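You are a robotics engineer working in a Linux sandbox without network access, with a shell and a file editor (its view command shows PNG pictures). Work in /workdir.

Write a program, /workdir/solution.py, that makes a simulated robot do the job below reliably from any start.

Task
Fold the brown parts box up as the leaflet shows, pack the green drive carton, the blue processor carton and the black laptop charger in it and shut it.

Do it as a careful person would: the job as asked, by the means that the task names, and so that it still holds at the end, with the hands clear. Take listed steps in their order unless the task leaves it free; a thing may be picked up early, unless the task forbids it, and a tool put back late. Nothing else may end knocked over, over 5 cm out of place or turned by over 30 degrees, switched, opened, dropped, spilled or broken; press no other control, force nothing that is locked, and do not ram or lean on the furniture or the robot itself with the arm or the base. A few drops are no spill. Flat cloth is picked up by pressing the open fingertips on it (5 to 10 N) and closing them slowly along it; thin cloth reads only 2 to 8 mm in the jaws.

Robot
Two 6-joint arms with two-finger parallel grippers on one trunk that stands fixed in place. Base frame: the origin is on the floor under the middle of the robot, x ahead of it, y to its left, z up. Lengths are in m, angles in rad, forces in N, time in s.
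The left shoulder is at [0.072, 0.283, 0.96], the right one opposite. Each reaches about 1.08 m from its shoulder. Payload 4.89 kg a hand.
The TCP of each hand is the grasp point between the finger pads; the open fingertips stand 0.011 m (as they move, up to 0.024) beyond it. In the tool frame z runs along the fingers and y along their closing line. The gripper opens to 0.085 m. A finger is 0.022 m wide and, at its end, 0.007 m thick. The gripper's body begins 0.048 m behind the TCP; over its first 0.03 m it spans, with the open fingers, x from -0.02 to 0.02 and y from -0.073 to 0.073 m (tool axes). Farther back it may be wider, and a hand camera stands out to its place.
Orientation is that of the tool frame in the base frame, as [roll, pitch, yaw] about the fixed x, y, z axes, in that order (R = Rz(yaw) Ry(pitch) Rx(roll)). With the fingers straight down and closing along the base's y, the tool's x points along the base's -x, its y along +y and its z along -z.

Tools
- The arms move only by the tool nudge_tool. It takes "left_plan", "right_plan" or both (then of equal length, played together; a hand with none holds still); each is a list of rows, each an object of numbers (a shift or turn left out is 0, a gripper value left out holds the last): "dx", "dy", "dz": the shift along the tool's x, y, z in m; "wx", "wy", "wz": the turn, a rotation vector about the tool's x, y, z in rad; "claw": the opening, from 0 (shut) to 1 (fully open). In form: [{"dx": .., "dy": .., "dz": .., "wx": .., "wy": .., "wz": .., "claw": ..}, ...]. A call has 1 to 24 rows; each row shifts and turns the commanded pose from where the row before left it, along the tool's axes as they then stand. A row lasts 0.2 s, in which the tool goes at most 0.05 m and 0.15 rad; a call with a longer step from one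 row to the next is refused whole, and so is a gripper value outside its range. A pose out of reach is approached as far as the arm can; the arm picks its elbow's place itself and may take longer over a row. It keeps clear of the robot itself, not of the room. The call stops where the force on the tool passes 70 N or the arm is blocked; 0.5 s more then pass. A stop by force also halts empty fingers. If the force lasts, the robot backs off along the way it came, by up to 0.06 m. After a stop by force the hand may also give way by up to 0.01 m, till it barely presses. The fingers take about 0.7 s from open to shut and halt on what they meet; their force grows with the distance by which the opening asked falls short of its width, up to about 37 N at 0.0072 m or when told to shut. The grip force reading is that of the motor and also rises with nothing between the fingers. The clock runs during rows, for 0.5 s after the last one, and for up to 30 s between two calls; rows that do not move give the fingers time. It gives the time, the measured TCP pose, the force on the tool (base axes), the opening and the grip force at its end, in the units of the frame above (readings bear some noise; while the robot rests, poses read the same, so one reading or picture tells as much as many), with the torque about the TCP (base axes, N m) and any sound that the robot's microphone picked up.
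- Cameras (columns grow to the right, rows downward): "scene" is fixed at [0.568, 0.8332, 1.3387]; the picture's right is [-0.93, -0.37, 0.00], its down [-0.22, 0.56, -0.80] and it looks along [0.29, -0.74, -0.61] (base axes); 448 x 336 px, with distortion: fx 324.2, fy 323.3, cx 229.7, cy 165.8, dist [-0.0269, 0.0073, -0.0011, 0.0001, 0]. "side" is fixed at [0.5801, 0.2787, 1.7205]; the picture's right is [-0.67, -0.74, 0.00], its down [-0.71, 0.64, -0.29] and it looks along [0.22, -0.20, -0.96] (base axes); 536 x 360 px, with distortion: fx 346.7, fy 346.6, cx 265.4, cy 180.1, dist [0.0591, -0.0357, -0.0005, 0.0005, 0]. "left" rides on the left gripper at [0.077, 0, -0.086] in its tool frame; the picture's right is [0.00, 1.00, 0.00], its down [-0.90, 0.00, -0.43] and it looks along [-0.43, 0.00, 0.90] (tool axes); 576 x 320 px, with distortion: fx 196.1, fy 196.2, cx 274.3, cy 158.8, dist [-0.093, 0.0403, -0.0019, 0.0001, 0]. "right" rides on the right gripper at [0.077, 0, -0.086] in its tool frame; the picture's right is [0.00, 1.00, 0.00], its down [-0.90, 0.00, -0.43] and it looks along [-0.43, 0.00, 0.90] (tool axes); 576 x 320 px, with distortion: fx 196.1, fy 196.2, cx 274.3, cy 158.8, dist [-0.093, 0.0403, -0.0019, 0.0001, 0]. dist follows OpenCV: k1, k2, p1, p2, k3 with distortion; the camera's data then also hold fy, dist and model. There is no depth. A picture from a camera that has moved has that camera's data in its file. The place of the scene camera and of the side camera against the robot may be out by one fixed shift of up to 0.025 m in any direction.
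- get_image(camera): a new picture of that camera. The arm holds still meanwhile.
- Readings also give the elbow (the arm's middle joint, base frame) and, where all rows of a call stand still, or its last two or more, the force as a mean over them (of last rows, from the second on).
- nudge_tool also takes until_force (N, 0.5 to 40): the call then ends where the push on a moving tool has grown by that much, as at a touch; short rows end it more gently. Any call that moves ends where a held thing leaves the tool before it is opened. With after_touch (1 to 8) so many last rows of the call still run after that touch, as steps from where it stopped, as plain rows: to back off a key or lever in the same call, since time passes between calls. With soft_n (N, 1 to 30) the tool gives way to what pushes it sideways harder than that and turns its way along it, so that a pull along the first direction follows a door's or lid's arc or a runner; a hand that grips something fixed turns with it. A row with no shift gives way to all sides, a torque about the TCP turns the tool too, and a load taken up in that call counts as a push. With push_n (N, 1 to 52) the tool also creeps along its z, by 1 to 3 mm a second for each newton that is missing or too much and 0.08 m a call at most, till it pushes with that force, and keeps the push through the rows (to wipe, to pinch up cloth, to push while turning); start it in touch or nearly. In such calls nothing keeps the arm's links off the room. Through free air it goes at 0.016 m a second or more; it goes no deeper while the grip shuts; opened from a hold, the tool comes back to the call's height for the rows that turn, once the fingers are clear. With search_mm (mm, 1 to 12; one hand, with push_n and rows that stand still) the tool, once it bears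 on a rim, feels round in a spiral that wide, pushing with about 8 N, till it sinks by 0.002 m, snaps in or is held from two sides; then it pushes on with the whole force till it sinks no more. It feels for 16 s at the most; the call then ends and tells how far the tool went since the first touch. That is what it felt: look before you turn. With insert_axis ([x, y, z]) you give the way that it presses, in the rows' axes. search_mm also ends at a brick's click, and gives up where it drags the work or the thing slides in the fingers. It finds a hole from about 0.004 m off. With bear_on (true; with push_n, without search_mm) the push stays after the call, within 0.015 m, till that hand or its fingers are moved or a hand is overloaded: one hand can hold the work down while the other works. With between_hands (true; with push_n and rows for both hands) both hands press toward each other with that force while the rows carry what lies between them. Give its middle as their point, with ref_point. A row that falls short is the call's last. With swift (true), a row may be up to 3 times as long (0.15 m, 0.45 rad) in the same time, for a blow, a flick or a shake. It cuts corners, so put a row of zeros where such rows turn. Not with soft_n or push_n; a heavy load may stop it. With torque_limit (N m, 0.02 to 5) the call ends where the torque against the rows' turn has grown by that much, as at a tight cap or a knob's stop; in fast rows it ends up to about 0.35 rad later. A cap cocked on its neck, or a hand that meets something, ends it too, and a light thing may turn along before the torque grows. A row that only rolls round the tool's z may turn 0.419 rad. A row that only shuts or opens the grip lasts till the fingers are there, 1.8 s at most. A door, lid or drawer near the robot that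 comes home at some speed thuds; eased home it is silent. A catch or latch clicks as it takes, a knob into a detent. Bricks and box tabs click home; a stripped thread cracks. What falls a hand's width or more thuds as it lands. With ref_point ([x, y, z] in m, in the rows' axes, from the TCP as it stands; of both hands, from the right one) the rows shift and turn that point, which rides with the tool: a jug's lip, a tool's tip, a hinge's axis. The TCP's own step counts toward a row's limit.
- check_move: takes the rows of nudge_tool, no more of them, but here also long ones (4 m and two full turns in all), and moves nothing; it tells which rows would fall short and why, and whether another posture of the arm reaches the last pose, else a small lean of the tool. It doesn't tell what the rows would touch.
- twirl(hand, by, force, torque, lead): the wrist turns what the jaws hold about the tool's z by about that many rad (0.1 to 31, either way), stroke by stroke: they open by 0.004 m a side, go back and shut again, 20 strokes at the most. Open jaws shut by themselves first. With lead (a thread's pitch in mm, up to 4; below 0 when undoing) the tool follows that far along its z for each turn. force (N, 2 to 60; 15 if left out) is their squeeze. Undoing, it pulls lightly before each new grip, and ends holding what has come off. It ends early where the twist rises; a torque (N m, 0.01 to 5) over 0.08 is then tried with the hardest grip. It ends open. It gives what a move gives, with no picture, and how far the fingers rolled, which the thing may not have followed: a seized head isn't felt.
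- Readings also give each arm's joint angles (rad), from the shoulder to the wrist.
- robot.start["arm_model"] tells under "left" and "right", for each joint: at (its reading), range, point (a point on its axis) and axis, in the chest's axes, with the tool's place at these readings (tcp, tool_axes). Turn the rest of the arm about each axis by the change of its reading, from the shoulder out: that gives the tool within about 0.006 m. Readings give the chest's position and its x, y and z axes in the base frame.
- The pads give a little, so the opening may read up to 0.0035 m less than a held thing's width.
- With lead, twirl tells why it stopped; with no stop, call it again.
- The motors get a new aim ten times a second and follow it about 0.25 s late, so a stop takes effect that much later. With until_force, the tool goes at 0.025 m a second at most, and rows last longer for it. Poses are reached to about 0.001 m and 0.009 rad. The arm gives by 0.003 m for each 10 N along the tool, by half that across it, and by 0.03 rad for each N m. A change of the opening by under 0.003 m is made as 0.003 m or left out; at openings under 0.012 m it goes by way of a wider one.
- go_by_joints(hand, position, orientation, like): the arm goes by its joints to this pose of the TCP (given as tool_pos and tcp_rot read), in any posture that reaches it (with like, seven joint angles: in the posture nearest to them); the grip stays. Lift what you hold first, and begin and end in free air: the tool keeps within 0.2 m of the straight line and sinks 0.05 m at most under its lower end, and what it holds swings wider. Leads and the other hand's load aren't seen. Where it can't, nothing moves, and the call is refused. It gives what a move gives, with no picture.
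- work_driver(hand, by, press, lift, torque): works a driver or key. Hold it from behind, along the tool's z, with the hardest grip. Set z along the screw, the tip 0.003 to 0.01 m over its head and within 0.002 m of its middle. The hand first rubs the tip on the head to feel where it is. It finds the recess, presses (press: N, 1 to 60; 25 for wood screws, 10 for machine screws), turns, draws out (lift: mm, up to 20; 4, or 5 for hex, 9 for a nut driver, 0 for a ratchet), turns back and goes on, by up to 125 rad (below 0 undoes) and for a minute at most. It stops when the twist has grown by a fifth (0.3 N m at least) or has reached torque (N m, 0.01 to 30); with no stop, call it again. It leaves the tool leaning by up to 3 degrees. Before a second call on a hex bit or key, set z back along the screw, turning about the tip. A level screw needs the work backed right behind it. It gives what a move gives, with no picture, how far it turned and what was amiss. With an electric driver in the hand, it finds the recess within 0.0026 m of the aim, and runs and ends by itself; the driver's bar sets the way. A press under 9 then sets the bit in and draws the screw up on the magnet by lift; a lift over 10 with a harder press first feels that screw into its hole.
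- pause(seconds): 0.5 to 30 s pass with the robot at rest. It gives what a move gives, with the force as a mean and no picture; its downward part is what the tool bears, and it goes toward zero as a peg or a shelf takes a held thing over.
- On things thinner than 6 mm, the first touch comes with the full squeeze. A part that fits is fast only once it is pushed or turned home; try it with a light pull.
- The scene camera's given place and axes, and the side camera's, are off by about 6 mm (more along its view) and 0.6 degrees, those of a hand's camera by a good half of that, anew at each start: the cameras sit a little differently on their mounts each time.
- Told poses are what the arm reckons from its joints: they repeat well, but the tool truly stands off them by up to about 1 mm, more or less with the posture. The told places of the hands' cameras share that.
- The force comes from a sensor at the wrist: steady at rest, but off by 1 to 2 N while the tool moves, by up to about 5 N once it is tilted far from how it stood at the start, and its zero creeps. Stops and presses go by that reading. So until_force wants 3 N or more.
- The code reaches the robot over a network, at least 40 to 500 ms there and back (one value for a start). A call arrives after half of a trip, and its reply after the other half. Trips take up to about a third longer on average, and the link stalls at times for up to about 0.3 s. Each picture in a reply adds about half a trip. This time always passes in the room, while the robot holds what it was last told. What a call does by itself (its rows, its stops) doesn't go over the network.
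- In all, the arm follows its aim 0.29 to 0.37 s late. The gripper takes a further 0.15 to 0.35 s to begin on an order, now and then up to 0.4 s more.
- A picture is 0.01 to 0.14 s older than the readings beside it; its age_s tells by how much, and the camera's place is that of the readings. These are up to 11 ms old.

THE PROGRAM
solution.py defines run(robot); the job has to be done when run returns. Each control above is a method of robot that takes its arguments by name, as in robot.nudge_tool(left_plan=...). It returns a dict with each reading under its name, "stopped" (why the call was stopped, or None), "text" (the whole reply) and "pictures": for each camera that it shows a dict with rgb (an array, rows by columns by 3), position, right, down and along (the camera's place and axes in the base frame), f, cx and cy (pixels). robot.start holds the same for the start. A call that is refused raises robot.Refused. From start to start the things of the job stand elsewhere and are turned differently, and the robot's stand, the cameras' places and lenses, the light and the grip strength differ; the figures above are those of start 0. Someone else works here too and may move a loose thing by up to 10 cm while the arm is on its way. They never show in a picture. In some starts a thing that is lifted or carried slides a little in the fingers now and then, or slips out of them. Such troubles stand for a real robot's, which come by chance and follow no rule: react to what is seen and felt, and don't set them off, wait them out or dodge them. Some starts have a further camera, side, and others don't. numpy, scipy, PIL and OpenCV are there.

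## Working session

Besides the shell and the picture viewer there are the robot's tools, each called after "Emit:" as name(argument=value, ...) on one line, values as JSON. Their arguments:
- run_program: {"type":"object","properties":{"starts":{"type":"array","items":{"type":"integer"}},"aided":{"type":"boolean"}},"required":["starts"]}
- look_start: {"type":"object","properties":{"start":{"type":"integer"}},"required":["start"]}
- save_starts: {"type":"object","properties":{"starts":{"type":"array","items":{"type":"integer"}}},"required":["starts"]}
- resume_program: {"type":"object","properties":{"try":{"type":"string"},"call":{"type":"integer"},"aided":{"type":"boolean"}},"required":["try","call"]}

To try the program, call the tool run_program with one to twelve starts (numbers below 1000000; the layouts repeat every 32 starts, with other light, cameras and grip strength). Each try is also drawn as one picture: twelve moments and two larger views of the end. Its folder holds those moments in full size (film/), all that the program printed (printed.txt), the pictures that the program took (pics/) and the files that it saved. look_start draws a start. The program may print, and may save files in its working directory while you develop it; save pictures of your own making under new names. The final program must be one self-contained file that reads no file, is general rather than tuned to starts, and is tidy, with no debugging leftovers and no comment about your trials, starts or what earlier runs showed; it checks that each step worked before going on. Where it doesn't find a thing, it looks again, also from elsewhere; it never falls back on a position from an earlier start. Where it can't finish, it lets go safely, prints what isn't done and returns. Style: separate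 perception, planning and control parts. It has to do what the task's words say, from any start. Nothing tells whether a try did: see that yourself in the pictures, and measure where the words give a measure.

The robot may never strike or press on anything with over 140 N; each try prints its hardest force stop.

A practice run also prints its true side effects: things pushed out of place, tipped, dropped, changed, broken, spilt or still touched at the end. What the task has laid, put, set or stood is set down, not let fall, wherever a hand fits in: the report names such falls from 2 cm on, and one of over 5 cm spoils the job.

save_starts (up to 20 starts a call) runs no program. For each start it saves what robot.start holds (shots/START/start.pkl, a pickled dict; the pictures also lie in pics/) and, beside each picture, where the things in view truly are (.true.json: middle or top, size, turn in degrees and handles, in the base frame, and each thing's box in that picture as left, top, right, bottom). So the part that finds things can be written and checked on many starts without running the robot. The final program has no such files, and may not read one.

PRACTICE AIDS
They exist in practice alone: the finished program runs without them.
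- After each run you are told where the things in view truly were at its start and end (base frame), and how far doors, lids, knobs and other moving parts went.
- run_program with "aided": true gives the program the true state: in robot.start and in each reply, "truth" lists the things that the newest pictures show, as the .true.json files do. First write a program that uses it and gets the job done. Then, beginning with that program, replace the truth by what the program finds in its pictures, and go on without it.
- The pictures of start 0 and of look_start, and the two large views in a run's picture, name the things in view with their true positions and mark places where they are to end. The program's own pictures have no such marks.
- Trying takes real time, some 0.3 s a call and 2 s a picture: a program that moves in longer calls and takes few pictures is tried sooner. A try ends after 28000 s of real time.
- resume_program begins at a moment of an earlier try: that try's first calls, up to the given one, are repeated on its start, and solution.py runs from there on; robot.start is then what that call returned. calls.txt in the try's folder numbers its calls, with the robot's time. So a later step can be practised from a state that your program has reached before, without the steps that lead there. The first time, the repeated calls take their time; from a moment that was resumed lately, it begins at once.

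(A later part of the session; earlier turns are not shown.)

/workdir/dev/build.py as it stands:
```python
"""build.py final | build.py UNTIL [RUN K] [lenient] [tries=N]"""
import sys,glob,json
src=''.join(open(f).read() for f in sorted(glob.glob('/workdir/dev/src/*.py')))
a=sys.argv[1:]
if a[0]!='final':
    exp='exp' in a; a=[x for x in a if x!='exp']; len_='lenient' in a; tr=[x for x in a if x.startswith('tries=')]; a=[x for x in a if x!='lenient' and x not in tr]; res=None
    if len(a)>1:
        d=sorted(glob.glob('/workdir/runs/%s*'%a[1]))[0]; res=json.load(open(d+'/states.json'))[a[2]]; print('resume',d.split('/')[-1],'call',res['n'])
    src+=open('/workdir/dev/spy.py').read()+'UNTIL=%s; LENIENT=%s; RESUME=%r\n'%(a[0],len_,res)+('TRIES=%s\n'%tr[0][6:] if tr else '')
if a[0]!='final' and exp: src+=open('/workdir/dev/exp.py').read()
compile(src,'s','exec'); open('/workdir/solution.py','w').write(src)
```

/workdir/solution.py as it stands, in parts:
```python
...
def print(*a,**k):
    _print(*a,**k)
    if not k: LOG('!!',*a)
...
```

Emit:
run_program(starts=[109182,26,14,5], aided=true)

```text
start 109182: the program ran to its end; ended at 827 s after 315 calls; force stops 0; side effects: none; picture: runs/063_start109182/film.png
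truly, at the start (base frame, m): brown parts box middle [0.792, 0.103, 0.741], turned -1.0 degrees; green drive carton middle [0.836, -0.16, 0.749], turned 72.0 degrees; brown parts box inside top [0.792, 0.104, 0.743], turned -1.0 degrees; blue processor carton middle [0.716, -0.152, 0.75], turned 17.0 degrees; black laptop charger middle [0.962, -0.099, 0.753], turned 86.0 degrees; brown parts box left lid wing middle [0.691, 0.308, 0.741], turned to 0.0 degrees (shut 90.0, open 0.0); brown parts box left back ear middle [0.677, 0.207, 0.741], turned to 0.0 degrees (shut 90.0, open 0.0); brown parts box lid middle [0.797, 0.302, 0.741], turned to 0.0 degrees (shut 90.0, open 0.0); large fan rotor middle [0.96, -0.38, 0.961], turned to 0.0 degrees (shut 0.0, open 360.0); large case fan middle [0.96, -0.38, 0.96], turned -90.0 degrees; brown parts box back wall middle [0.794, 0.205, 0.741], turned to -0.0 degrees (shut 90.0, open 0.0); brown parts box lid flap middle [0.799, 0.394, 0.741], turned to 0.0 degrees (shut 90.0, open 0.0); brown parts box left side middle [0.675, 0.106, 0.741], turned to 0.0 degrees (shut 90.0, open 0.0); small fan rotor middle [0.96, -0.52, 0.961], turned to 0.0 degrees (shut 0.0, open 360.0); small case fan middle [0.96, -0.52, 0.96], turned -90.0 degrees; brown parts box right lid wing middle [0.903, 0.302, 0.741], turned to 0.0 degrees (shut 90.0, open 0.0)
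truly, at the end (base frame, m): brown parts box middle [0.685, 0.111, 0.741], turned 0.0 degrees; green drive carton middle [0.644, 0.114, 0.752], turned 89.0 degrees; brown parts box inside top [0.685, 0.113, 0.743], turned 0.0 degrees; blue processor carton middle [0.713, 0.144, 0.753], turned 90.0 degrees; black laptop charger middle [0.713, 0.083, 0.756], turned -180.0 degrees; brown parts box lid flap middle [0.687, 0.338, 0.871], turned to 80.8 degrees (shut 90.0, open 0.0); brown parts box wall top middle [0.685, 0.038, 0.793], turned to 80.6 degrees (shut 90.0, open 0.0); brown parts box right front ear middle [0.747, 0.038, 0.767], turned to 89.6 degrees (shut 90.0, open 0.0); brown parts box inner wall middle [0.685, 0.042, 0.768], turned to 98.4 degrees (shut 90.0, open 0.0); brown parts box front wall middle [0.685, 0.035, 0.767], turned to 89.5 degrees (shut 90.0, open 0.0); brown parts box right side middle [0.777, 0.111, 0.767], turned to 90.4 degrees (shut 90.0, open 0.0); brown parts box lid middle [0.687, 0.289, 0.812], turned to -0.4 degrees (shut 90.0, open 0.0); brown parts box right lid wing middle [0.773, 0.28, 0.829], turned to 91.8 degrees (shut 90.0, open 0.0); brown parts box left lid wing middle [0.601, 0.281, 0.829], turned to 93.1 degrees (shut 90.0, open 0.0); brown parts box left front ear middle [0.623, 0.038, 0.767], turned to 89.6 degrees (shut 90.0, open 0.0); dirty fan middle [0.71, 0.56, 0.752], turned -90.0 degrees
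truly, parts that move: brown parts box left lid wing turns from 90 (shut) to 0 (open) degrees: 0 at the start, -4.3 to 155.4 on the way, 93.1 at the end; brown parts box left back ear turns from 90 (shut) to 0 (open) degrees: 0 at the start, -47.9 to 167.2 on the way, 90 at the end; brown parts box lid turns from 90 (shut) to 0 (open) degrees: 0 at the start, -0.4 to 0.1 on the way, -0.4 at the end; large fan rotor turns from 0 (shut) to 360 (open) degrees: 0 at the start, 0 to 0 on the way, 0 at the end; brown parts box back wall turns from 90 (shut) to 0 (open) degrees: -0 at the start, -0.1 to 87.6 on the way, 35.1 at the end; brown parts box lid flap turns from 90 (shut) to 0 (open) degrees: 0 at the start, 0 to 135.8 on the way, 80.8 at the end; brown parts box left side turns from 90 (shut) to 0 (open) degrees: 0 at the start, -1.9 to 151.6 on the way, 90.5 at the end; small fan rotor turns from 0 (shut) to 360 (open) degrees: 0 at the start, 0 to 0 on the way, 0 at the end
Trying again, as the fingers don't get round the green drive carton.

start 26: the program ran to its end; ended at 790 s after 301 calls; force stops 0; side effects: none; picture: runs/063_start26/film.png
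truly, at the start (base frame, m): brown parts box middle [0.765, 0.128, 0.741], turned -13.0 degrees; green drive carton middle [0.825, -0.148, 0.749], turned 141.0 degrees; brown parts box inside top [0.766, 0.129, 0.743], turned -13.0 degrees; blue processor carton middle [0.699, -0.105, 0.75], turned 30.0 degrees; black laptop charger middle [0.995, -0.103, 0.753], turned -61.0 degrees; brown parts box left side middle [0.651, 0.154, 0.741], turned to -0.0 degrees (shut 90.0, open 0.0); brown parts box left back ear middle [0.674, 0.253, 0.741], turned to 0.0 degrees (shut 90.0, open 0.0); brown parts box left front ear middle [0.628, 0.054, 0.741], turned to -0.0 degrees (shut 90.0, open 0.0); brown parts box inner wall middle [0.73, -0.028, 0.741], turned to -0.0 degrees (shut 90.0, open 0.0); large fan rotor middle [0.96, -0.38, 0.961], turned to 0.0 degrees (shut 0.0, open 360.0); large case fan middle [0.96, -0.38, 0.96], turned -90.0 degrees; brown parts box left lid wing middle [0.706, 0.349, 0.741], turned to 0.0 degrees (shut 90.0, open 0.0); brown parts box wall top middle [0.736, 0.0, 0.741], turned to -0.0 degrees (shut 90.0, open 0.0); brown parts box back wall middle [0.788, 0.227, 0.741], turned to -0.0 degrees (shut 90.0, open 0.0); brown parts box front wall middle [0.742, 0.028, 0.741], turned to -0.0 degrees (shut 90.0, open 0.0); brown parts box right front ear middle [0.856, 0.002, 0.741], turned to -0.0 degrees (shut 90.0, open 0.0)
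truly, at the end (base frame, m): brown parts box middle [0.684, 0.114, 0.741], turned 0.0 degrees; green drive carton middle [0.642, 0.115, 0.752], turned 90.0 degrees; brown parts box inside top [0.684, 0.115, 0.743], turned 0.0 degrees; blue processor carton middle [0.713, 0.144, 0.753], turned 90.0 degrees; black laptop charger middle [0.713, 0.084, 0.756], turned 0.0 degrees; brown parts box lid flap middle [0.685, 0.34, 0.872], turned to 80.9 degrees (shut 90.0, open 0.0); brown parts box wall top middle [0.684, 0.04, 0.793], turned to 80.4 degrees (shut 90.0, open 0.0); brown parts box right front ear middle [0.746, 0.04, 0.767], turned to 89.6 degrees (shut 90.0, open 0.0); brown parts box inner wall middle [0.684, 0.044, 0.769], turned to 98.7 degrees (shut 90.0, open 0.0); brown parts box front wall middle [0.684, 0.037, 0.767], turned to 89.5 degrees (shut 90.0, open 0.0); brown parts box right side middle [0.775, 0.113, 0.767], turned to 90.6 degrees (shut 90.0, open 0.0); brown parts box lid middle [0.685, 0.291, 0.812], turned to -0.6 degrees (shut 90.0, open 0.0); brown parts box right lid wing middle [0.771, 0.282, 0.83], turned to 91.4 degrees (shut 90.0, open 0.0); brown parts box left lid wing middle [0.598, 0.283, 0.83], turned to 92.3 degrees (shut 90.0, open 0.0); brown parts box left front ear middle [0.622, 0.041, 0.767], turned to 89.6 degrees (shut 90.0, open 0.0); dirty fan middle [0.71, 0.56, 0.752], turned -90.0 degrees
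truly, parts that move: brown parts box left side turns from 90 (shut) to 0 (open) degrees: -0 at the start, -2.8 to 152.1 on the way, 90.5 at the end; brown parts box left back ear turns from 90 (shut) to 0 (open) degrees: 0 at the start, -49.9 to 167.8 on the way, 90.2 at the end; brown parts box left front ear turns from 90 (shut) to 0 (open) degrees: -0 at the start, -49.9 to 160.8 on the way, 89.6 at the end; brown parts box inner wall turns from 90 (shut) to 0 (open) degrees: -0 at the start, -0 to 110 on the way, 98.7 at the end; large fan rotor turns from 0 (shut) to 360 (open) degrees: 0 at the start, 0 to 0 on the way, 0 at the end; brown parts box left lid wing turns from 90 (shut) to 0 (open) degrees: 0 at the start, -4.6 to 154.2 on the way, 92.3 at the end; brown parts box wall top turns from 90 (shut) to 0 (open) degrees: -0 at the start, -0 to 98.6 on the way, 80.4 at the end; brown parts box back wall turns from 90 (shut) to 0 (open) degrees: -0 at the start, -0.1 to 88.5 on the way, 35.4 at the end

start 14: the program ran to its end; ended at 813 s after 300 calls; force stops 0; side effects: none; picture: runs/063_start14/film.png
truly, at the start (base frame, m): brown parts box middle [0.803, 0.161, 0.741], turned 6.0 degrees; green drive carton middle [0.856, -0.132, 0.749], turned -117.0 degrees; brown parts box inside top [0.803, 0.162, 0.743], turned 6.0 degrees; blue processor carton middle [0.647, -0.114, 0.75], turned 74.0 degrees; black laptop charger middle [0.959, -0.03, 0.753], turned -175.0 degrees; brown parts box left lid wing middle [0.677, 0.351, 0.741], turned to 0.0 degrees (shut 90.0, open 0.0); brown parts box left back ear middle [0.677, 0.25, 0.741], turned to 0.0 degrees (shut 90.0, open 0.0); large fan rotor middle [0.91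, -0.38, 0.961], turned to 0.0 degrees (shut 0.0, open 360.0); large case fan middle [0.91, -0.38, 0.96], turned -90.0 degrees; brown parts box left side middle [0.687, 0.149, 0.741], turned to 0.0 degrees (shut 90.0, open 0.0); brown parts box lid middle [0.783, 0.359, 0.741], turned to 0.0 degrees (shut 90.0, open 0.0); brown parts box back wall middle [0.793, 0.262, 0.741], turned to -0.0 degrees (shut 90.0, open 0.0); brown parts box lid flap middle [0.774, 0.451, 0.741], turned to 0.0 degrees (shut 90.0, open 0.0); dirty fan middle [0.66, 0.56, 0.752], turned -90.0 degrees; brown parts box left front ear middle [0.697, 0.047, 0.741], turned to -0.0 degrees (shut 90.0, open 0.0); small fan rotor middle [0.91, -0.52, 0.961], turned to 0.0 degrees (shut 0.0, open 360.0)
truly, at the end (base frame, m): brown parts box middle [0.636, 0.11, 0.741], turned 0.0 degrees; green drive carton middle [0.594, 0.112, 0.752], turned -90.0 degrees; brown parts box inside top [0.636, 0.112, 0.743], turned 0.0 degrees; blue processor carton middle [0.664, 0.143, 0.753], turned 90.0 degrees; black laptop charger middle [0.664, 0.083, 0.756], turned -180.0 degrees; brown parts box lid flap middle [0.636, 0.34, 0.868], turned to 81.0 degrees (shut 90.0, open 0.0); brown parts box wall top middle [0.636, 0.037, 0.793], turned to 81.9 degrees (shut 90.0, open 0.0); brown parts box right front ear middle [0.698, 0.037, 0.767], turned to 89.6 degrees (shut 90.0, open 0.0); brown parts box inner wall middle [0.636, 0.04, 0.768], turned to 97.2 degrees (shut 90.0, open 0.0); brown parts box front wall middle [0.636, 0.033, 0.767], turned to 89.5 degrees (shut 90.0, open 0.0); brown parts box right side middle [0.727, 0.11, 0.767], turned to 90.6 degrees (shut 90.0, open 0.0); brown parts box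 lid middle [0.636, 0.289, 0.809], turned to -0.7 degrees (shut 90.0, open 0.0); brown parts box left lid wing middle [0.55, 0.281, 0.827], turned to 92.4 degrees (shut 90.0, open 0.0); brown parts box left front ear middle [0.574, 0.037, 0.767], turned to 89.6 degrees (shut 90.0, open 0.0); brown parts box right lid wing middle [0.722, 0.281, 0.827], turned to 91.8 degrees (shut 90.0, open 0.0); dirty fan middle [0.66, 0.56, 0.752], turned -90.0 degrees
truly, parts that move: brown parts box left lid wing turns from 90 (shut) to 0 (open) degrees: 0 at the start, -4 to 154.4 on the way, 92.4 at the end; brown parts box left back ear turns from 90 (shut) to 0 (open) degrees: 0 at the start, -40.9 to 165.7 on the way, 90.1 at the end; large fan rotor turns from 0 (shut) to 360 (open) degrees: 0 at the start, 0 to 0 on the way, 0 at the end; brown parts box left side turns from 90 (shut) to 0 (open) degrees: 0 at the start, -2.6 to 149.7 on the way, 90 at the end; brown parts box lid turns from 90 (shut) to 0 (open) degrees: 0 at the start, -0.7 to 0.1 on the way, -0.7 at the end; brown parts box back wall turns from 90 (shut) to 0 (open) degrees: -0 at the start, -0 to 84.6 on the way, 33.9 at the end; brown parts box lid flap turns from 90 (shut) to 0 (open) degrees: 0 at the start, 0 to 136.2 on the way, 81 at the end; brown parts box left front ear turns from 90 (shut) to 0 (open) degrees: -0 at the start, -40.9 to 160.8 on the way, 89.6 at the end

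start 5: the program ran to its end; ended at 938 s after 383 calls; force stops 0; side effects: none; picture: runs/063_start5/film.png
truly, at the start (base frame, m): brown parts box middle [0.77, 0.124, 0.741], turned -157.0 degrees; green drive carton middle [0.811, -0.252, 0.749], turned 66.0 degrees; brown parts box inside top [0.77, 0.122, 0.743], turned -157.0 degrees; blue processor carton middle [0.674, -0.224, 0.75], turned 155.0 degrees; black laptop charger middle [0.956, -0.229, 0.753], turned 14.0 degrees; brown parts box right front ear middle [0.622, 0.172, 0.741], turned to -0.0 degrees (shut 90.0, open 0.0); brown parts box right side middle [0.662, 0.078, 0.741], turned to 0.0 degrees (shut 90.0, open 0.0); brown parts box front wall middle [0.73, 0.218, 0.741], turned to -0.0 degrees (shut 90.0, open 0.0); brown parts box wall top middle [0.718, 0.244, 0.741], turned to -0.0 degrees (shut 90.0, open 0.0); brown parts box inner wall middle [0.707, 0.271, 0.741], turned to -0.0 degrees (shut 90.0, open 0.0); brown parts box right back ear middle [0.702, -0.016, 0.741], turned to 0.0 degrees (shut 90.0, open 0.0); large fan rotor middle [0.91, -0.48, 0.961], turned to 0.0 degrees (shut 0.0, open 360.0); large case fan middle [0.91, -0.48, 0.96], turned -90.0 degrees; brown parts box back wall middle [0.81, 0.03, 0.741], turned to -0.0 degrees (shut 90.0, open 0.0); brown parts box right lid wing middle [0.751, -0.104, 0.741], turned to 0.0 degrees (shut 90.0, open 0.0); brown parts box left front ear middle [0.837, 0.264, 0.741], turned to -0.0 degrees (shut 90.0, open 0.0)
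truly, at the end (base frame, m): brown parts box middle [0.635, 0.051, 0.741], turned 0.0 degrees; green drive carton middle [0.593, 0.053, 0.752], turned 90.0 degrees; brown parts box inside top [0.635, 0.053, 0.743], turned 0.0 degrees; blue processor carton middle [0.665, 0.085, 0.753], turned 180.0 degrees; black laptop charger middle [0.664, 0.024, 0.756], turned 0.0 degrees; brown parts box lid flap middle [0.636, 0.281, 0.868], turned to 81.7 degrees (shut 90.0, open 0.0); brown parts box wall top middle [0.635, -0.022, 0.793], turned to 82.4 degrees (shut 90.0, open 0.0); brown parts box right front ear middle [0.697, -0.022, 0.767], turned to 89.6 degrees (shut 90.0, open 0.0); brown parts box inner wall middle [0.635, -0.018, 0.768], turned to 96.7 degrees (shut 90.0, open 0.0); brown parts box front wall middle [0.635, -0.025, 0.767], turned to 89.5 degrees (shut 90.0, open 0.0); brown parts box right side middle [0.727, 0.051, 0.767], turned to 90.6 degrees (shut 90.0, open 0.0); brown parts box lid middle [0.636, 0.23, 0.809], turned to -0.5 degrees (shut 90.0, open 0.0); dirty fan middle [0.66, 0.46, 0.752], turned -90.0 degrees; brown parts box left front ear middle [0.573, -0.022, 0.767], turned to 89.6 degrees (shut 90.0, open 0.0); brown parts box right lid wing middle [0.722, 0.222, 0.827], turned to 91.4 degrees (shut 90.0, open 0.0); brown parts box left lid wing middle [0.55, 0.222, 0.827], turned to 93.1 degrees (shut 90.0, open 0.0)
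truly, parts that move: brown parts box right front ear turns from 90 (shut) to 0 (open) degrees: -0 at the start, -52.4 to 164.5 on the way, 89.6 at the end; brown parts box right side turns from 90 (shut) to 0 (open) degrees: 0 at the start, 0 to 152.8 on the way, 90.6 at the end; brown parts box front wall turns from 90 (shut) to 0 (open) degrees: -0 at the start, -0.1 to 90.8 on the way, 89.5 at the end; brown parts box wall top turns from 90 (shut) to 0 (open) degrees: -0 at the start, -0 to 98.6 on the way, 82.4 at the end; brown parts box inner wall turns from 90 (shut) to 0 (open) degrees: -0 at the start, -0 to 110.2 on the way, 96.7 at the end; brown parts box right back ear turns from 90 (shut) to 0 (open) degrees: 0 at the start, -52.4 to 165.1 on the way, 89.5 at the end; large fan rotor turns from 0 (shut) to 360 (open) degrees: 0 at the start, 0 to 0 on the way, 0 at the end; brown parts box back wall turns from 90 (shut) to 0 (open) degrees: -0 at the start, -0 to 85.4 on the way, 33.9 at the end
```

```bash
cd /workdir && for s in 109182 26 14 5; do echo "-- $s"; sed -n '/^== 19/,$p' runs/063_start$s/log.txt | sed -n '/EXP pushed/,$p' | grep -E '^!!|fetch \[|draw:|find black' | tail -n +9 | head -20 | cut -c1-125; done; grep -c "" runs/063_start5/printed.txt; cat runs/063_start*/printed.txt
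```

```text
-- 109182
#294 draw:478 R[346.9 -226.7 33.3][-2.0 -1.2 4.6] 
#296 draw:479 R[157.9 -225.4 33.1][3.5 0.7 10.4] black[163 -226 12 87 0] 
#297 draw:479 R[117.6 -224.6 33.1][3.1 1.0 11.6] black[122 -226 12 87 0] 
#298 draw:480 R[116.9 -225.2 95.0] 
   find black q [0.89 0.00] [1.5 -0.3 1.2]
   find black q [0.78 0.60] [-0.5 -0.3 1.2]
   find black q [0.86] [0.6 2.9 -0.0]
-- 26
   find black q [0.92 0.00] [1.8 3.8 0.0]
   fetch [406 111 119] tip [391 125 26] lean 45 to [160 120 26]
   find black q [0.80] [-0.7 -0.2 0.0]
#277 draw:474 R[332.6 -208.2 56.0] 
#278 draw:475 R[332.7 -208.2 33.0][1.1 -0.1 1.3] stopped in row 7 (right hand): touch ies on the row's line, as far along as 
#280 draw:478 R[332.7 -208.1 33.0][-0.7 -0.9 5.3] 
#282 draw:479 R[147.1 -213.5 33.0][3.0 -0.3 6.8] black[163 -228 13 -61 0] 
#283 draw:479 R[108.4 -214.8 32.9][3.0 -0.1 7.2] black[125 -230 13 -61 0] 
#284 draw:480 R[107.5 -215.2 96.4] 
   find black q [0.91] [2.5 2.2 -1.0]
   find black q [0.77 0.43 0.77] [0.9 2.2 0.0]
   find black q [0.83] [1.0 0.6 1.6]
-- 14
-- 5
   fetch [449 110 14] tip [449 110 26] lean 45 to [295 240 26]
   find black q [0.90] [0.1 1.2 -1.1]
#360 draw:474 R[396.5 -257.6 55.9] 
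#361 draw:475 R[397.5 -257.3 33.3][0.4 -0.2 1.2] stopped in row 7 (right hand): touch ies on the row's line, as far along as 
#363 draw:478 R[397.4 -257.4 33.2][-1.4 -1.6 5.8] 
#364 draw:479 R[253.0 -141.0 33.1][2.7 -1.6 5.5] black[254 -142 13 14 0] 
#365 draw:479 R[240.7 -131.7 33.0][1.8 -1.3 5.0] black[241 -133 13 14 0] 
#366 draw:480 R[240.7 -130.8 98.2][0.5 -0.4 -1.1] 
   find black q [0.79] [1.0 -0.0 -2.6]
   find black q [0.84] [0.0 0.1 -0.1]
   find black q [0.86] [-0.6 3.2 0.2]
0
Trying again, as the fingers don't get round the green drive carton.
```

```bash
cd /workdir && for s in 109182 14; do echo "-- $s"; sed -n '/^== 19/,$p' runs/063_start$s/log.txt | grep -E '^!!|fetch \[' | cut -c1-125; done; cp dev/exp.py dev/exp_far.py; python3 dev/build.py final; awk 'length>120' solution.py; cp solution.py tmp/final_064.py; rm -rf tmp/src_064; cp -r dev/src tmp/src_064
python3 - <<'E'
import ast,re
s=open('/workdir/solution.py').read(); t=ast.parse(s)
names=[n.name for n in ast.walk(t) if isinstance(n,(ast.FunctionDef,ast.ClassDef))]+[x.id for n in t.body if isinstance(n,ast.Assign) for tt in n.targets for x in ast.walk(tt) if isinstance(x,ast.Name)]
print('unused:',[n for n in names if len(re.findall(r'\b'+n+r'\b',s))<2])
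import random,glob
random.seed(6464)
used={int(d.split('start')[-1]) for d in glob.glob('/workdir/runs/*start*') if d.split('start')[-1].isdigit()}
L=[k for k in range(32) if k not in (12,10,29,9,8,23,26,31,30,4)]; random.shuffle(L)
out=[random.randrange(100,31000)*32+k for k in L]; assert not set(out)&used; print(out,L)
E
```

```text
-- 109182
!! EXP pushed to 410 80
!! EXP cannot
   fetch [406 101 88] tip [400 101 26] lean 54 to [169 105 26]
-- 14
!! EXP cannot
   fetch [379 191 8] tip [379 191 26] lean 25 to [250 240 26]
unused: []
[568942, 477984, 363708, 973681, 375147, 911970, 87617, 323045, 468406, 946723, 885913, 714964, 517007, 714598, 810765, 483440, 129031, 786360, 726869, 251571, 116146, 4987] [14, 0, 28, 17, 11, 2, 1, 5, 22, 3, 25, 20, 15, 6, 13, 16, 7, 24, 21, 19, 18, 27]
```

Emit:
run_program(starts=[568942,477984,363708,973681,375147,911970,87617,323045,468406,946723,885913])

```text
start 568942: the program ran to its end; ended at 998 s after 330 calls; force stops 0; side effects: none; picture: runs/064_start568942/film.png
truly, at the start (base frame, m): brown parts box middle [0.803, 0.161, 0.741], turned 6.0 degrees; green drive carton middle [0.856, -0.132, 0.749], turned -117.0 degrees; brown parts box inside top [0.803, 0.162, 0.743], turned 6.0 degrees; blue processor carton middle [0.647, -0.114, 0.75], turned 74.0 degrees; black laptop charger middle [0.959, -0.03, 0.753], turned -175.0 degrees; brown parts box left back ear middle [0.677, 0.25, 0.741], turned to 0.0 degrees (shut 90.0, open 0.0); brown parts box left lid wing middle [0.677, 0.351, 0.741], turned to 0.0 degrees (shut 90.0, open 0.0); brown parts box left side middle [0.687, 0.149, 0.741], turned to 0.0 degrees (shut 90.0, open 0.0); brown parts box back wall middle [0.793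, 0.262, 0.741], turned to -0.0 degrees (shut 90.0, open 0.0); brown parts box lid middle [0.783, 0.359, 0.741], turned to 0.0 degrees (shut 90.0, open 0.0); brown parts box left front ear middle [0.697, 0.047, 0.741], turned to -0.0 degrees (shut 90.0, open 0.0); large fan rotor middle [0.91, -0.38, 0.961], turned to 0.0 degrees (shut 0.0, open 360.0); large case fan middle [0.91, -0.38, 0.96], turned -90.0 degrees; brown parts box lid flap middle [0.774, 0.451, 0.741], turned to 0.0 degrees (shut 90.0, open 0.0); brown parts box right back ear middle [0.91, 0.274, 0.741], turned to 0.0 degrees (shut 90.0, open 0.0); brown parts box front wall middle [0.814, 0.059, 0.741], turned to -0.0 degrees (shut 90.0, open 0.0)
truly, at the end (base frame, m): brown parts box middle [0.687, 0.114, 0.741], turned 0.0 degrees; green drive carton middle [0.646, 0.116, 0.752], turned -89.0 degrees; brown parts box inside top [0.687, 0.116, 0.743], turned 0.0 degrees; blue processor carton middle [0.716, 0.148, 0.753], turned 90.0 degrees; black laptop charger middle [0.716, 0.088, 0.756], turned -179.0 degrees; brown parts box wall top middle [0.687, 0.041, 0.793], turned to 80.6 degrees (shut 90.0, open 0.0); brown parts box lid flap middle [0.687, 0.049, 0.773], turned to 87.8 degrees (shut 90.0, open 0.0); brown parts box inner wall middle [0.687, 0.045, 0.769], turned to 98.5 degrees (shut 90.0, open 0.0); brown parts box front wall middle [0.687, 0.038, 0.767], turned to 89.5 degrees (shut 90.0, open 0.0); brown parts box lid middle [0.687, 0.122, 0.793], turned to 91.9 degrees (shut 90.0, open 0.0); brown parts box right front ear middle [0.749, 0.041, 0.767], turned to 89.6 degrees (shut 90.0, open 0.0); brown parts box left front ear middle [0.625, 0.041, 0.767], turned to 89.6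 degrees (shut 90.0, open 0.0); brown parts box right lid wing middle [0.773, 0.119, 0.774], turned to 90.6 degrees (shut 90.0, open 0.0); brown parts box left lid wing middle [0.6, 0.118, 0.774], turned to 91.6 degrees (shut 90.0, open 0.0); brown parts box right side middle [0.778, 0.115, 0.767], turned to 90.5 degrees (shut 90.0, open 0.0); brown parts box left side middle [0.595, 0.114, 0.767], turned to 90.3 degrees (shut 90.0, open 0.0)
truly, parts that move: brown parts box left back ear turns from 90 (shut) to 0 (open) degrees: 0 at the start, -47.4 to 165.9 on the way, 91.1 at the end; brown parts box left lid wing turns from 90 (shut) to 0 (open) degrees: 0 at the start, -4.4 to 153.4 on the way, 91.6 at the end; brown parts box left side turns from 90 (shut) to 0 (open) degrees: 0 at the start, -2.4 to 151.4 on the way, 90.3 at the end; brown parts box back wall turns from 90 (shut) to 0 (open) degrees: -0 at the start, -0 to 90.5 on the way, 90.4 at the end; brown parts box lid turns from 90 (shut) to 0 (open) degrees: 0 at the start, -0.8 to 92.2 on the way, 91.9 at the end; brown parts box left front ear turns from 90 (shut) to 0 (open) degrees: -0 at the start, -47.5 to 162.7 on the way, 89.6 at the end; large fan rotor turns from 0 (shut) to 360 (open) degrees: 0 at the start, 0 to 0 on the way, 0 at the end; brown parts box lid flap turns from 90 (shut) to 0 (open) degrees: 0 at the start, 0 to 137.2 on the way, 87.8 at the end
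The box is folded, packed and shut.

start 477984: the program ran to its end; ended at 875 s after 333 calls; force stops 0; side effects: none; picture: runs/064_start477984/film.png
truly, at the start (base frame, m): brown parts box middle [0.796, 0.176, 0.741], turned 11.0 degrees; green drive carton middle [0.782, -0.114, 0.749], turned 107.0 degrees; brown parts box inside top [0.796, 0.178, 0.743], turned 11.0 degrees; blue processor carton middle [0.646, -0.115, 0.75], turned 23.0 degrees; black laptop charger middle [0.927, -0.143, 0.753], turned -114.0 degrees; brown parts box left lid wing middle [0.654, 0.355, 0.741], turned to 0.0 degrees (shut 90.0, open 0.0); brown parts box left back ear middle [0.663, 0.254, 0.741], turned to 0.0 degrees (shut 90.0, open 0.0); brown parts box lid middle [0.759, 0.372, 0.741], turned to 0.0 degrees (shut 90.0, open 0.0); brown parts box lid flap middle [0.742, 0.463, 0.741], turned to 0.0 degrees (shut 90.0, open 0.0); brown parts box back wall middle [0.777, 0.277, 0.741], turned to -0.0 degrees (shut 90.0, open 0.0); dirty fan middle [0.66, 0.56, 0.752], turned -90.0 degrees; brown parts box left side middle [0.681, 0.154, 0.741], turned to 0.0 degrees (shut 90.0, open 0.0); brown parts box right lid wing middle [0.863, 0.395, 0.741], turned to 0.0 degrees (shut 90.0, open 0.0); large fan rotor middle [0.91, -0.38, 0.961], turned to 0.0 degrees (shut 0.0, open 360.0); large case fan middle [0.91, -0.38, 0.96], turned -90.0 degrees; brown parts box right back ear middle [0.892, 0.298, 0.741], turned to 0.0 degrees (shut 90.0, open 0.0)
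truly, at the end (base frame, m): brown parts box middle [0.688, 0.112, 0.741], turned 0.0 degrees; green drive carton middle [0.648, 0.114, 0.752], turned 90.0 degrees; brown parts box inside top [0.688, 0.114, 0.743], turned 0.0 degrees; blue processor carton middle [0.718, 0.145, 0.753], turned 89.0 degrees; black laptop charger middle [0.717, 0.084, 0.756], turned -1.0 degrees; brown parts box wall top middle [0.687, 0.038, 0.793], turned to 79.9 degrees (shut 90.0, open 0.0); brown parts box lid flap middle [0.687, 0.047, 0.772], turned to 87.6 degrees (shut 90.0, open 0.0); brown parts box front wall middle [0.687, 0.035, 0.767], turned to 89.5 degrees (shut 90.0, open 0.0); brown parts box inner wall middle [0.687, 0.042, 0.769], turned to 99.2 degrees (shut 90.0, open 0.0); brown parts box lid middle [0.688, 0.119, 0.793], turned to 92.1 degrees (shut 90.0, open 0.0); brown parts box right front ear middle [0.749, 0.038, 0.767], turned to 89.6 degrees (shut 90.0, open 0.0); brown parts box left front ear middle [0.625, 0.039, 0.767], turned to 89.6 degrees (shut 90.0, open 0.0); brown parts box right lid wing middle [0.774, 0.115, 0.773], turned to 91.3 degrees (shut 90.0, open 0.0); brown parts box left lid wing middle [0.601, 0.116, 0.773], turned to 91.6 degrees (shut 90.0, open 0.0); brown parts box right side middle [0.779, 0.111, 0.767], turned to 90.3 degrees (shut 90.0, open 0.0); brown parts box left side middle [0.597, 0.113, 0.767], turned to 90.5 degrees (shut 90.0, open 0.0)
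truly, parts that move: brown parts box left lid wing turns from 90 (shut) to 0 (open) degrees: 0 at the start, -5.1 to 153.2 on the way, 91.6 at the end; brown parts box left back ear turns from 90 (shut) to 0 (open) degrees: 0 at the start, -48.7 to 165.4 on the way, 89.5 at the end; brown parts box lid turns from 90 (shut) to 0 (open) degrees: 0 at the start, -0.8 to 92.2 on the way, 92.1 at the end; brown parts box lid flap turns from 90 (shut) to 0 (open) degrees: 0 at the start, 0 to 136.9 on the way, 87.6 at the end; brown parts box back wall turns from 90 (shut) to 0 (open) degrees: -0 at the start, -0.1 to 90.5 on the way, 90.5 at the end; brown parts box left side turns from 90 (shut) to 0 (open) degrees: 0 at the start, -2.8 to 151.8 on the way, 90.5 at the end; brown parts box right lid wing turns from 90 (shut) to 0 (open) degrees: 0 at the start, 0 to 152.8 on the way, 91.3 at the end; large fan rotor turns from 0 (shut) to 360 (open) degrees: 0 at the start, 0 to 0 on the way, 0 at the end
The box is folded, packed and shut.

start 363708: the program ran to its end; ended at 863 s after 343 calls; force stops 0; side effects: none; picture: runs/064_start363708/film.png
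truly, at the start (base frame, m): brown parts box middle [0.766, 0.15, 0.741], turned 49.0 degrees; green drive carton middle [0.832, -0.1, 0.749], turned 173.0 degrees; brown parts box inside top [0.764, 0.151, 0.743], turned 49.0 degrees; blue processor carton middle [0.659, -0.111, 0.75], turned -19.0 degrees; black laptop charger middle [0.933, -0.162, 0.753], turned -111.0 degrees; brown parts box lid middle [0.616, 0.281, 0.741], turned to -0.0 degrees (shut 90.0, open 0.0); brown parts box back wall middle [0.689, 0.217, 0.741], turned to -0.0 degrees (shut 90.0, open 0.0); large fan rotor middle [0.91, -0.38, 0.961], turned to 0.0 degrees (shut 0.0, open 360.0); large case fan middle [0.91, -0.38, 0.96], turned -90.0 degrees; brown parts box left lid wing middle [0.543, 0.203, 0.741], turned to 0.0 degrees (shut 90.0, open 0.0); brown parts box right lid wing middle [0.683, 0.363, 0.741], turned to 0.0 degrees (shut 90.0, open 0.0); brown parts box lid flap middle [0.546, 0.342, 0.741], turned to -0.0 degrees (shut 90.0, open 0.0); brown parts box left back ear middle [0.612, 0.129, 0.741], turned to 0.0 degrees (shut 90.0, open 0.0); brown parts box right back ear middle [0.766, 0.305, 0.741], turned to 0.0 degrees (shut 90.0, open 0.0); small fan rotor middle [0.91, -0.52, 0.961], turned to 0.0 degrees (shut 0.0, open 360.0); small case fan middle [0.91, -0.52, 0.96], turned -90.0 degrees
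truly, at the end (base frame, m): brown parts box middle [0.686, 0.113, 0.741], turned 0.0 degrees; green drive carton middle [0.647, 0.116, 0.752], turned -90.0 degrees; brown parts box inside top [0.686, 0.114, 0.743], turned 0.0 degrees; blue processor carton middle [0.716, 0.146, 0.753], turned 0.0 degrees; black laptop charger middle [0.715, 0.085, 0.756], turned -1.0 degrees; brown parts box wall top middle [0.686, 0.039, 0.793], turned to 81.5 degrees (shut 90.0, open 0.0); brown parts box lid flap middle [0.686, 0.048, 0.772], turned to 87.3 degrees (shut 90.0, open 0.0); brown parts box front wall middle [0.686, 0.036, 0.767], turned to 89.5 degrees (shut 90.0, open 0.0); brown parts box inner wall middle [0.686, 0.043, 0.768], turned to 97.6 degrees (shut 90.0, open 0.0); brown parts box lid middle [0.686, 0.12, 0.793], turned to 92.4 degrees (shut 90.0, open 0.0); brown parts box right front ear middle [0.748, 0.039, 0.767], turned to 89.6 degrees (shut 90.0, open 0.0); brown parts box left front ear middle [0.624, 0.039, 0.767], turned to 89.6 degrees (shut 90.0, open 0.0); brown parts box right lid wing middle [0.773, 0.117, 0.773], turned to 91.8 degrees (shut 90.0, open 0.0); brown parts box left lid wing middle [0.6, 0.117, 0.773], turned to 92.7 degrees (shut 90.0, open 0.0); brown parts box right side middle [0.778, 0.113, 0.767], turned to 90.6 degrees (shut 90.0, open 0.0); brown parts box left side middle [0.595, 0.113, 0.767], turned to 90.6 degrees (shut 90.0, open 0.0)
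truly, parts that move: brown parts box lid turns from 90 (shut) to 0 (open) degrees: -0 at the start, -0.9 to 92.4 on the way, 92.4 at the end; brown parts box back wall turns from 90 (shut) to 0 (open) degrees: -0 at the start, -0.2 to 90.5 on the way, 90.2 at the end; large fan rotor turns from 0 (shut) to 360 (open) degrees: 0 at the start, 0 to 0 on the way, 0 at the end; brown parts box left lid wing turns from 90 (shut) to 0 (open) degrees: 0 at the start, -4.2 to 154.9 on the way, 92.7 at the end; brown parts box right lid wing turns from 90 (shut) to 0 (open) degrees: 0 at the start, 0 to 153.4 on the way, 91.8 at the end; brown parts box lid flap turns from 90 (shut) to 0 (open) degrees: -0 at the start, -0 to 136.2 on the way, 87.3 at the end; brown parts box left back ear turns from 90 (shut) to 0 (open) degrees: 0 at the start, -45.9 to 165 on the way, 88.7 at the end; brown parts box right back ear turns from 90 (shut) to 0 (open) degrees: 0 at the start, -53.9 to 165.3 on the way, 90 at the end
The box is folded, packed and shut.

start 973681: the program ran to its end; ended at 835 s after 315 calls; force stops 0; side effects: none; picture: runs/064_start973681/film.png
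truly, at the start (base frame, m): brown parts box middle [0.727, 0.163, 0.741], turned 30.0 degrees; green drive carton middle [0.617, -0.14, 0.749], turned 107.0 degrees; brown parts box inside top [0.726, 0.164, 0.743], turned 30.0 degrees; blue processor carton middle [0.712, -0.175, 0.75], turned -3.0 degrees; black laptop charger middle [0.89, -0.151, 0.753], turned 95.0 degrees; brown parts box left back ear middle [0.575, 0.192, 0.741], turned to 0.0 degrees (shut 90.0, open 0.0); brown parts box left lid wing middle [0.533, 0.284, 0.741], turned to 0.0 degrees (shut 90.0, open 0.0); brown parts box back wall middle [0.675, 0.251, 0.741], turned to -0.0 degrees (shut 90.0, open 0.0); brown parts box lid middle [0.626, 0.335, 0.741], turned to -0.0 degrees (shut 90.0, open 0.0); brown parts box left side middle [0.626, 0.104, 0.741], turned to 0.0 degrees (shut 90.0, open 0.0); brown parts box lid flap middle [0.58, 0.415, 0.741], turned to 0.0 degrees (shut 90.0, open 0.0); brown parts box right back ear middle [0.777, 0.31, 0.741], turned to 0.0 degrees (shut 90.0, open 0.0); brown parts box right lid wing middle [0.717, 0.391, 0.741], turned to 0.0 degrees (shut 90.0, open 0.0); brown parts box left front ear middle [0.678, 0.015, 0.741], turned to -0.0 degrees (shut 90.0, open 0.0); brown parts box right side middle [0.828, 0.222, 0.741], turned to -0.0 degrees (shut 90.0, open 0.0); brown parts box front wall middle [0.779, 0.075, 0.741], turned to -0.0 degrees (shut 90.0, open 0.0)
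truly, at the end (base frame, m): brown parts box middle [0.687, 0.112, 0.741], turned 0.0 degrees; green drive carton middle [0.644, 0.114, 0.752], turned 90.0 degrees; brown parts box inside top [0.687, 0.114, 0.743], turned 0.0 degrees; blue processor carton middle [0.713, 0.146, 0.753], turned 1.0 degrees; black laptop charger middle [0.714, 0.086, 0.756], turned 180.0 degrees; brown parts box wall top middle [0.687, 0.039, 0.793], turned to 81.4 degrees (shut 90.0, open 0.0); brown parts box lid flap middle [0.687, 0.047, 0.773], turned to 87.9 degrees (shut 90.0, open 0.0); brown parts box front wall middle [0.687, 0.036, 0.767], turned to 89.5 degrees (shut 90.0, open 0.0); brown parts box inner wall middle [0.687, 0.043, 0.768], turned to 97.7 degrees (shut 90.0, open 0.0); brown parts box lid middle [0.687, 0.119, 0.793], turned to 91.7 degrees (shut 90.0, open 0.0); brown parts box left front ear middle [0.625, 0.039, 0.767], turned to 89.6 degrees (shut 90.0, open 0.0); brown parts box right front ear middle [0.749, 0.039, 0.767], turned to 89.6 degrees (shut 90.0, open 0.0); brown parts box left lid wing middle [0.601, 0.116, 0.774], turned to 92.9 degrees (shut 90.0, open 0.0); brown parts box right lid wing middle [0.773, 0.117, 0.774], turned to 91.8 degrees (shut 90.0, open 0.0); brown parts box left side middle [0.595, 0.112, 0.767], turned to 90.6 degrees (shut 90.0, open 0.0); brown parts box right side middle [0.778, 0.113, 0.767], turned to 90.5 degrees (shut 90.0, open 0.0)
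truly, parts that move: brown parts box left back ear turns from 90 (shut) to 0 (open) degrees: 0 at the start, -42.7 to 166.7 on the way, 89.7 at the end; brown parts box left lid wing turns from 90 (shut) to 0 (open) degrees: 0 at the start, -4.3 to 155.2 on the way, 92.9 at the end; brown parts box back wall turns from 90 (shut) to 0 (open) degrees: -0 at the start, -0.2 to 90.5 on the way, 90.3 at the end; brown parts box lid turns from 90 (shut) to 0 (open) degrees: -0 at the start, -0.6 to 92.2 on the way, 91.7 at the end; brown parts box left side turns from 90 (shut) to 0 (open) degrees: 0 at the start, -2.5 to 150.2 on the way, 90.6 at the end; brown parts box lid flap turns from 90 (shut) to 0 (open) degrees: 0 at the start, 0 to 136.4 on the way, 87.9 at the end; brown parts box right back ear turns from 90 (shut) to 0 (open) degrees: 0 at the start, -57.7 to 164.6 on the way, 95.7 at the end; brown parts box right lid wing turns from 90 (shut) to 0 (open) degrees: 0 at the start, 0 to 153.5 on the way, 91.8 at the end
The box is folded, packed and shut.

start 375147: the program ran to its end; ended at 881 s after 327 calls; force stops 0; side effects: none; picture: runs/064_start375147/film.png
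truly, at the start (base frame, m): brown parts box middle [0.789, 0.175, 0.741], turned 26.0 degrees; green drive carton middle [0.812, -0.062, 0.749], turned 23.0 degrees; brown parts box inside top [0.789, 0.176, 0.743], turned 26.0 degrees; blue processor carton middle [0.642, -0.138, 0.75], turned -156.0 degrees; black laptop charger middle [0.929, -0.095, 0.753], turned 86.0 degrees; brown parts box left lid wing middle [0.604, 0.309, 0.741], turned to 0.0 degrees (shut 90.0, open 0.0); brown parts box left back ear middle [0.639, 0.214, 0.741], turned to 0.0 degrees (shut 90.0, open 0.0); brown parts box lid middle [0.701, 0.353, 0.741], turned to 0.0 degrees (shut 90.0, open 0.0); brown parts box back wall middle [0.744, 0.266, 0.741], turned to -0.0 degrees (shut 90.0, open 0.0); brown parts box left side middle [0.684, 0.123, 0.741], turned to 0.0 degrees (shut 90.0, open 0.0); brown parts box lid flap middle [0.66, 0.436, 0.741], turned to 0.0 degrees (shut 90.0, open 0.0); brown parts box right lid wing middle [0.795, 0.403, 0.741], turned to 0.0 degrees (shut 90.0, open 0.0); brown parts box right back ear middle [0.849, 0.318, 0.741], turned to 0.0 degrees (shut 90.0, open 0.0); brown parts box right side middle [0.894, 0.227, 0.741], turned to 0.0 degrees (shut 90.0, open 0.0); brown parts box left front ear middle [0.73, 0.031, 0.741], turned to -0.0 degrees (shut 90.0, open 0.0); brown parts box front wall middle [0.835, 0.083, 0.741], turned to -0.0 degrees (shut 90.0, open 0.0)
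truly, at the end (base frame, m): brown parts box middle [0.686, 0.11, 0.741], turned 0.0 degrees; green drive carton middle [0.645, 0.112, 0.752], turned 90.0 degrees; brown parts box inside top [0.686, 0.112, 0.743], turned 0.0 degrees; blue processor carton middle [0.715, 0.143, 0.753], turned -90.0 degrees; black laptop charger middle [0.714, 0.081, 0.756], turned 179.0 degrees; brown parts box wall top middle [0.686, 0.037, 0.793], turned to 81.6 degrees (shut 90.0, open 0.0); brown parts box lid flap middle [0.686, 0.045, 0.772], turned to 87.5 degrees (shut 90.0, open 0.0); brown parts box front wall middle [0.686, 0.034, 0.767], turned to 89.5 degrees (shut 90.0, open 0.0); brown parts box inner wall middle [0.686, 0.041, 0.768], turned to 97.5 degrees (shut 90.0, open 0.0); brown parts box lid middle [0.686, 0.118, 0.793], turned to 92.2 degrees (shut 90.0, open 0.0); brown parts box right front ear middle [0.748, 0.037, 0.767], turned to 89.6 degrees (shut 90.0, open 0.0); brown parts box left front ear middle [0.624, 0.037, 0.767], turned to 89.6 degrees (shut 90.0, open 0.0); brown parts box right lid wing middle [0.773, 0.114, 0.773], turned to 91.0 degrees (shut 90.0, open 0.0); brown parts box left lid wing middle [0.6, 0.115, 0.773], turned to 92.3 degrees (shut 90.0, open 0.0); brown parts box right side middle [0.777, 0.11, 0.767], turned to 90.6 degrees (shut 90.0, open 0.0); brown parts box left side middle [0.595, 0.111, 0.767], turned to 90.7 degrees (shut 90.0, open 0.0)
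truly, parts that move: brown parts box left lid wing turns from 90 (shut) to 0 (open) degrees: 0 at the start, -5.2 to 154.7 on the way, 92.3 at the end; brown parts box left back ear turns from 90 (shut) to 0 (open) degrees: 0 at the start, -44.5 to 165.4 on the way, 89.5 at the end; brown parts box lid turns from 90 (shut) to 0 (open) degrees: 0 at the start, -0.8 to 92.3 on the way, 92.2 at the end; brown parts box back wall turns from 90 (shut) to 0 (open) degrees: -0 at the start, -0 to 90.5 on the way, 90.4 at the end; brown parts box left side turns from 90 (shut) to 0 (open) degrees: 0 at the start, -2.3 to 150.6 on the way, 90.7 at the end; brown parts box lid flap turns from 90 (shut) to 0 (open) degrees: 0 at the start, 0 to 136.7 on the way, 87.5 at the end; brown parts box right lid wing turns from 90 (shut) to 0 (open) degrees: 0 at the start, 0 to 152.2 on the way, 91 at the end; brown parts box right back ear turns from 90 (shut) to 0 (open) degrees: 0 at the start, -48.7 to 165.7 on the way, 90.1 at the end
The box is folded, packed and shut.

start 911970: the program ran to its end; ended at 922 s after 383 calls; force stops 0; side effects: none; picture: runs/064_start911970/film.png
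truly, at the start (base frame, m): brown parts box middle [0.726, 0.157, 0.741], turned 21.0 degrees; green drive carton middle [0.8, -0.111, 0.749], turned 85.0 degrees; brown parts box inside top [0.725, 0.159, 0.743], turned 21.0 degrees; blue processor carton middle [0.644, -0.078, 0.75], turned -178.0 degrees; black laptop charger middle [0.923, -0.061, 0.753], turned 0.0 degrees; brown parts box left lid wing middle [0.555, 0.309, 0.741], turned to 0.0 degrees (shut 90.0, open 0.0); brown parts box lid middle [0.656, 0.343, 0.741], turned to -0.0 degrees (shut 90.0, open 0.0); brown parts box lid flap middle [0.623, 0.43, 0.741], turned to 0.0 degrees (shut 90.0, open 0.0); brown parts box left back ear middle [0.581, 0.211, 0.741], turned to 0.0 degrees (shut 90.0, open 0.0); brown parts box back wall middle [0.69, 0.253, 0.741], turned to -0.0 degrees (shut 90.0, open 0.0); brown parts box right lid wing middle [0.754, 0.384, 0.741], turned to 0.0 degrees (shut 90.0, open 0.0); brown parts box left side middle [0.616, 0.116, 0.741], turned to 0.0 degrees (shut 90.0, open 0.0); brown parts box right back ear middle [0.8, 0.293, 0.741], turned to 0.0 degrees (shut 90.0, open 0.0); dirty fan middle [0.66, 0.56, 0.752], turned -90.0 degrees; brown parts box left front ear middle [0.653, 0.02, 0.741], turned to -0.0 degrees (shut 90.0, open 0.0); brown parts box right side middle [0.836, 0.198, 0.741], turned to -0.0 degrees (shut 90.0, open 0.0)
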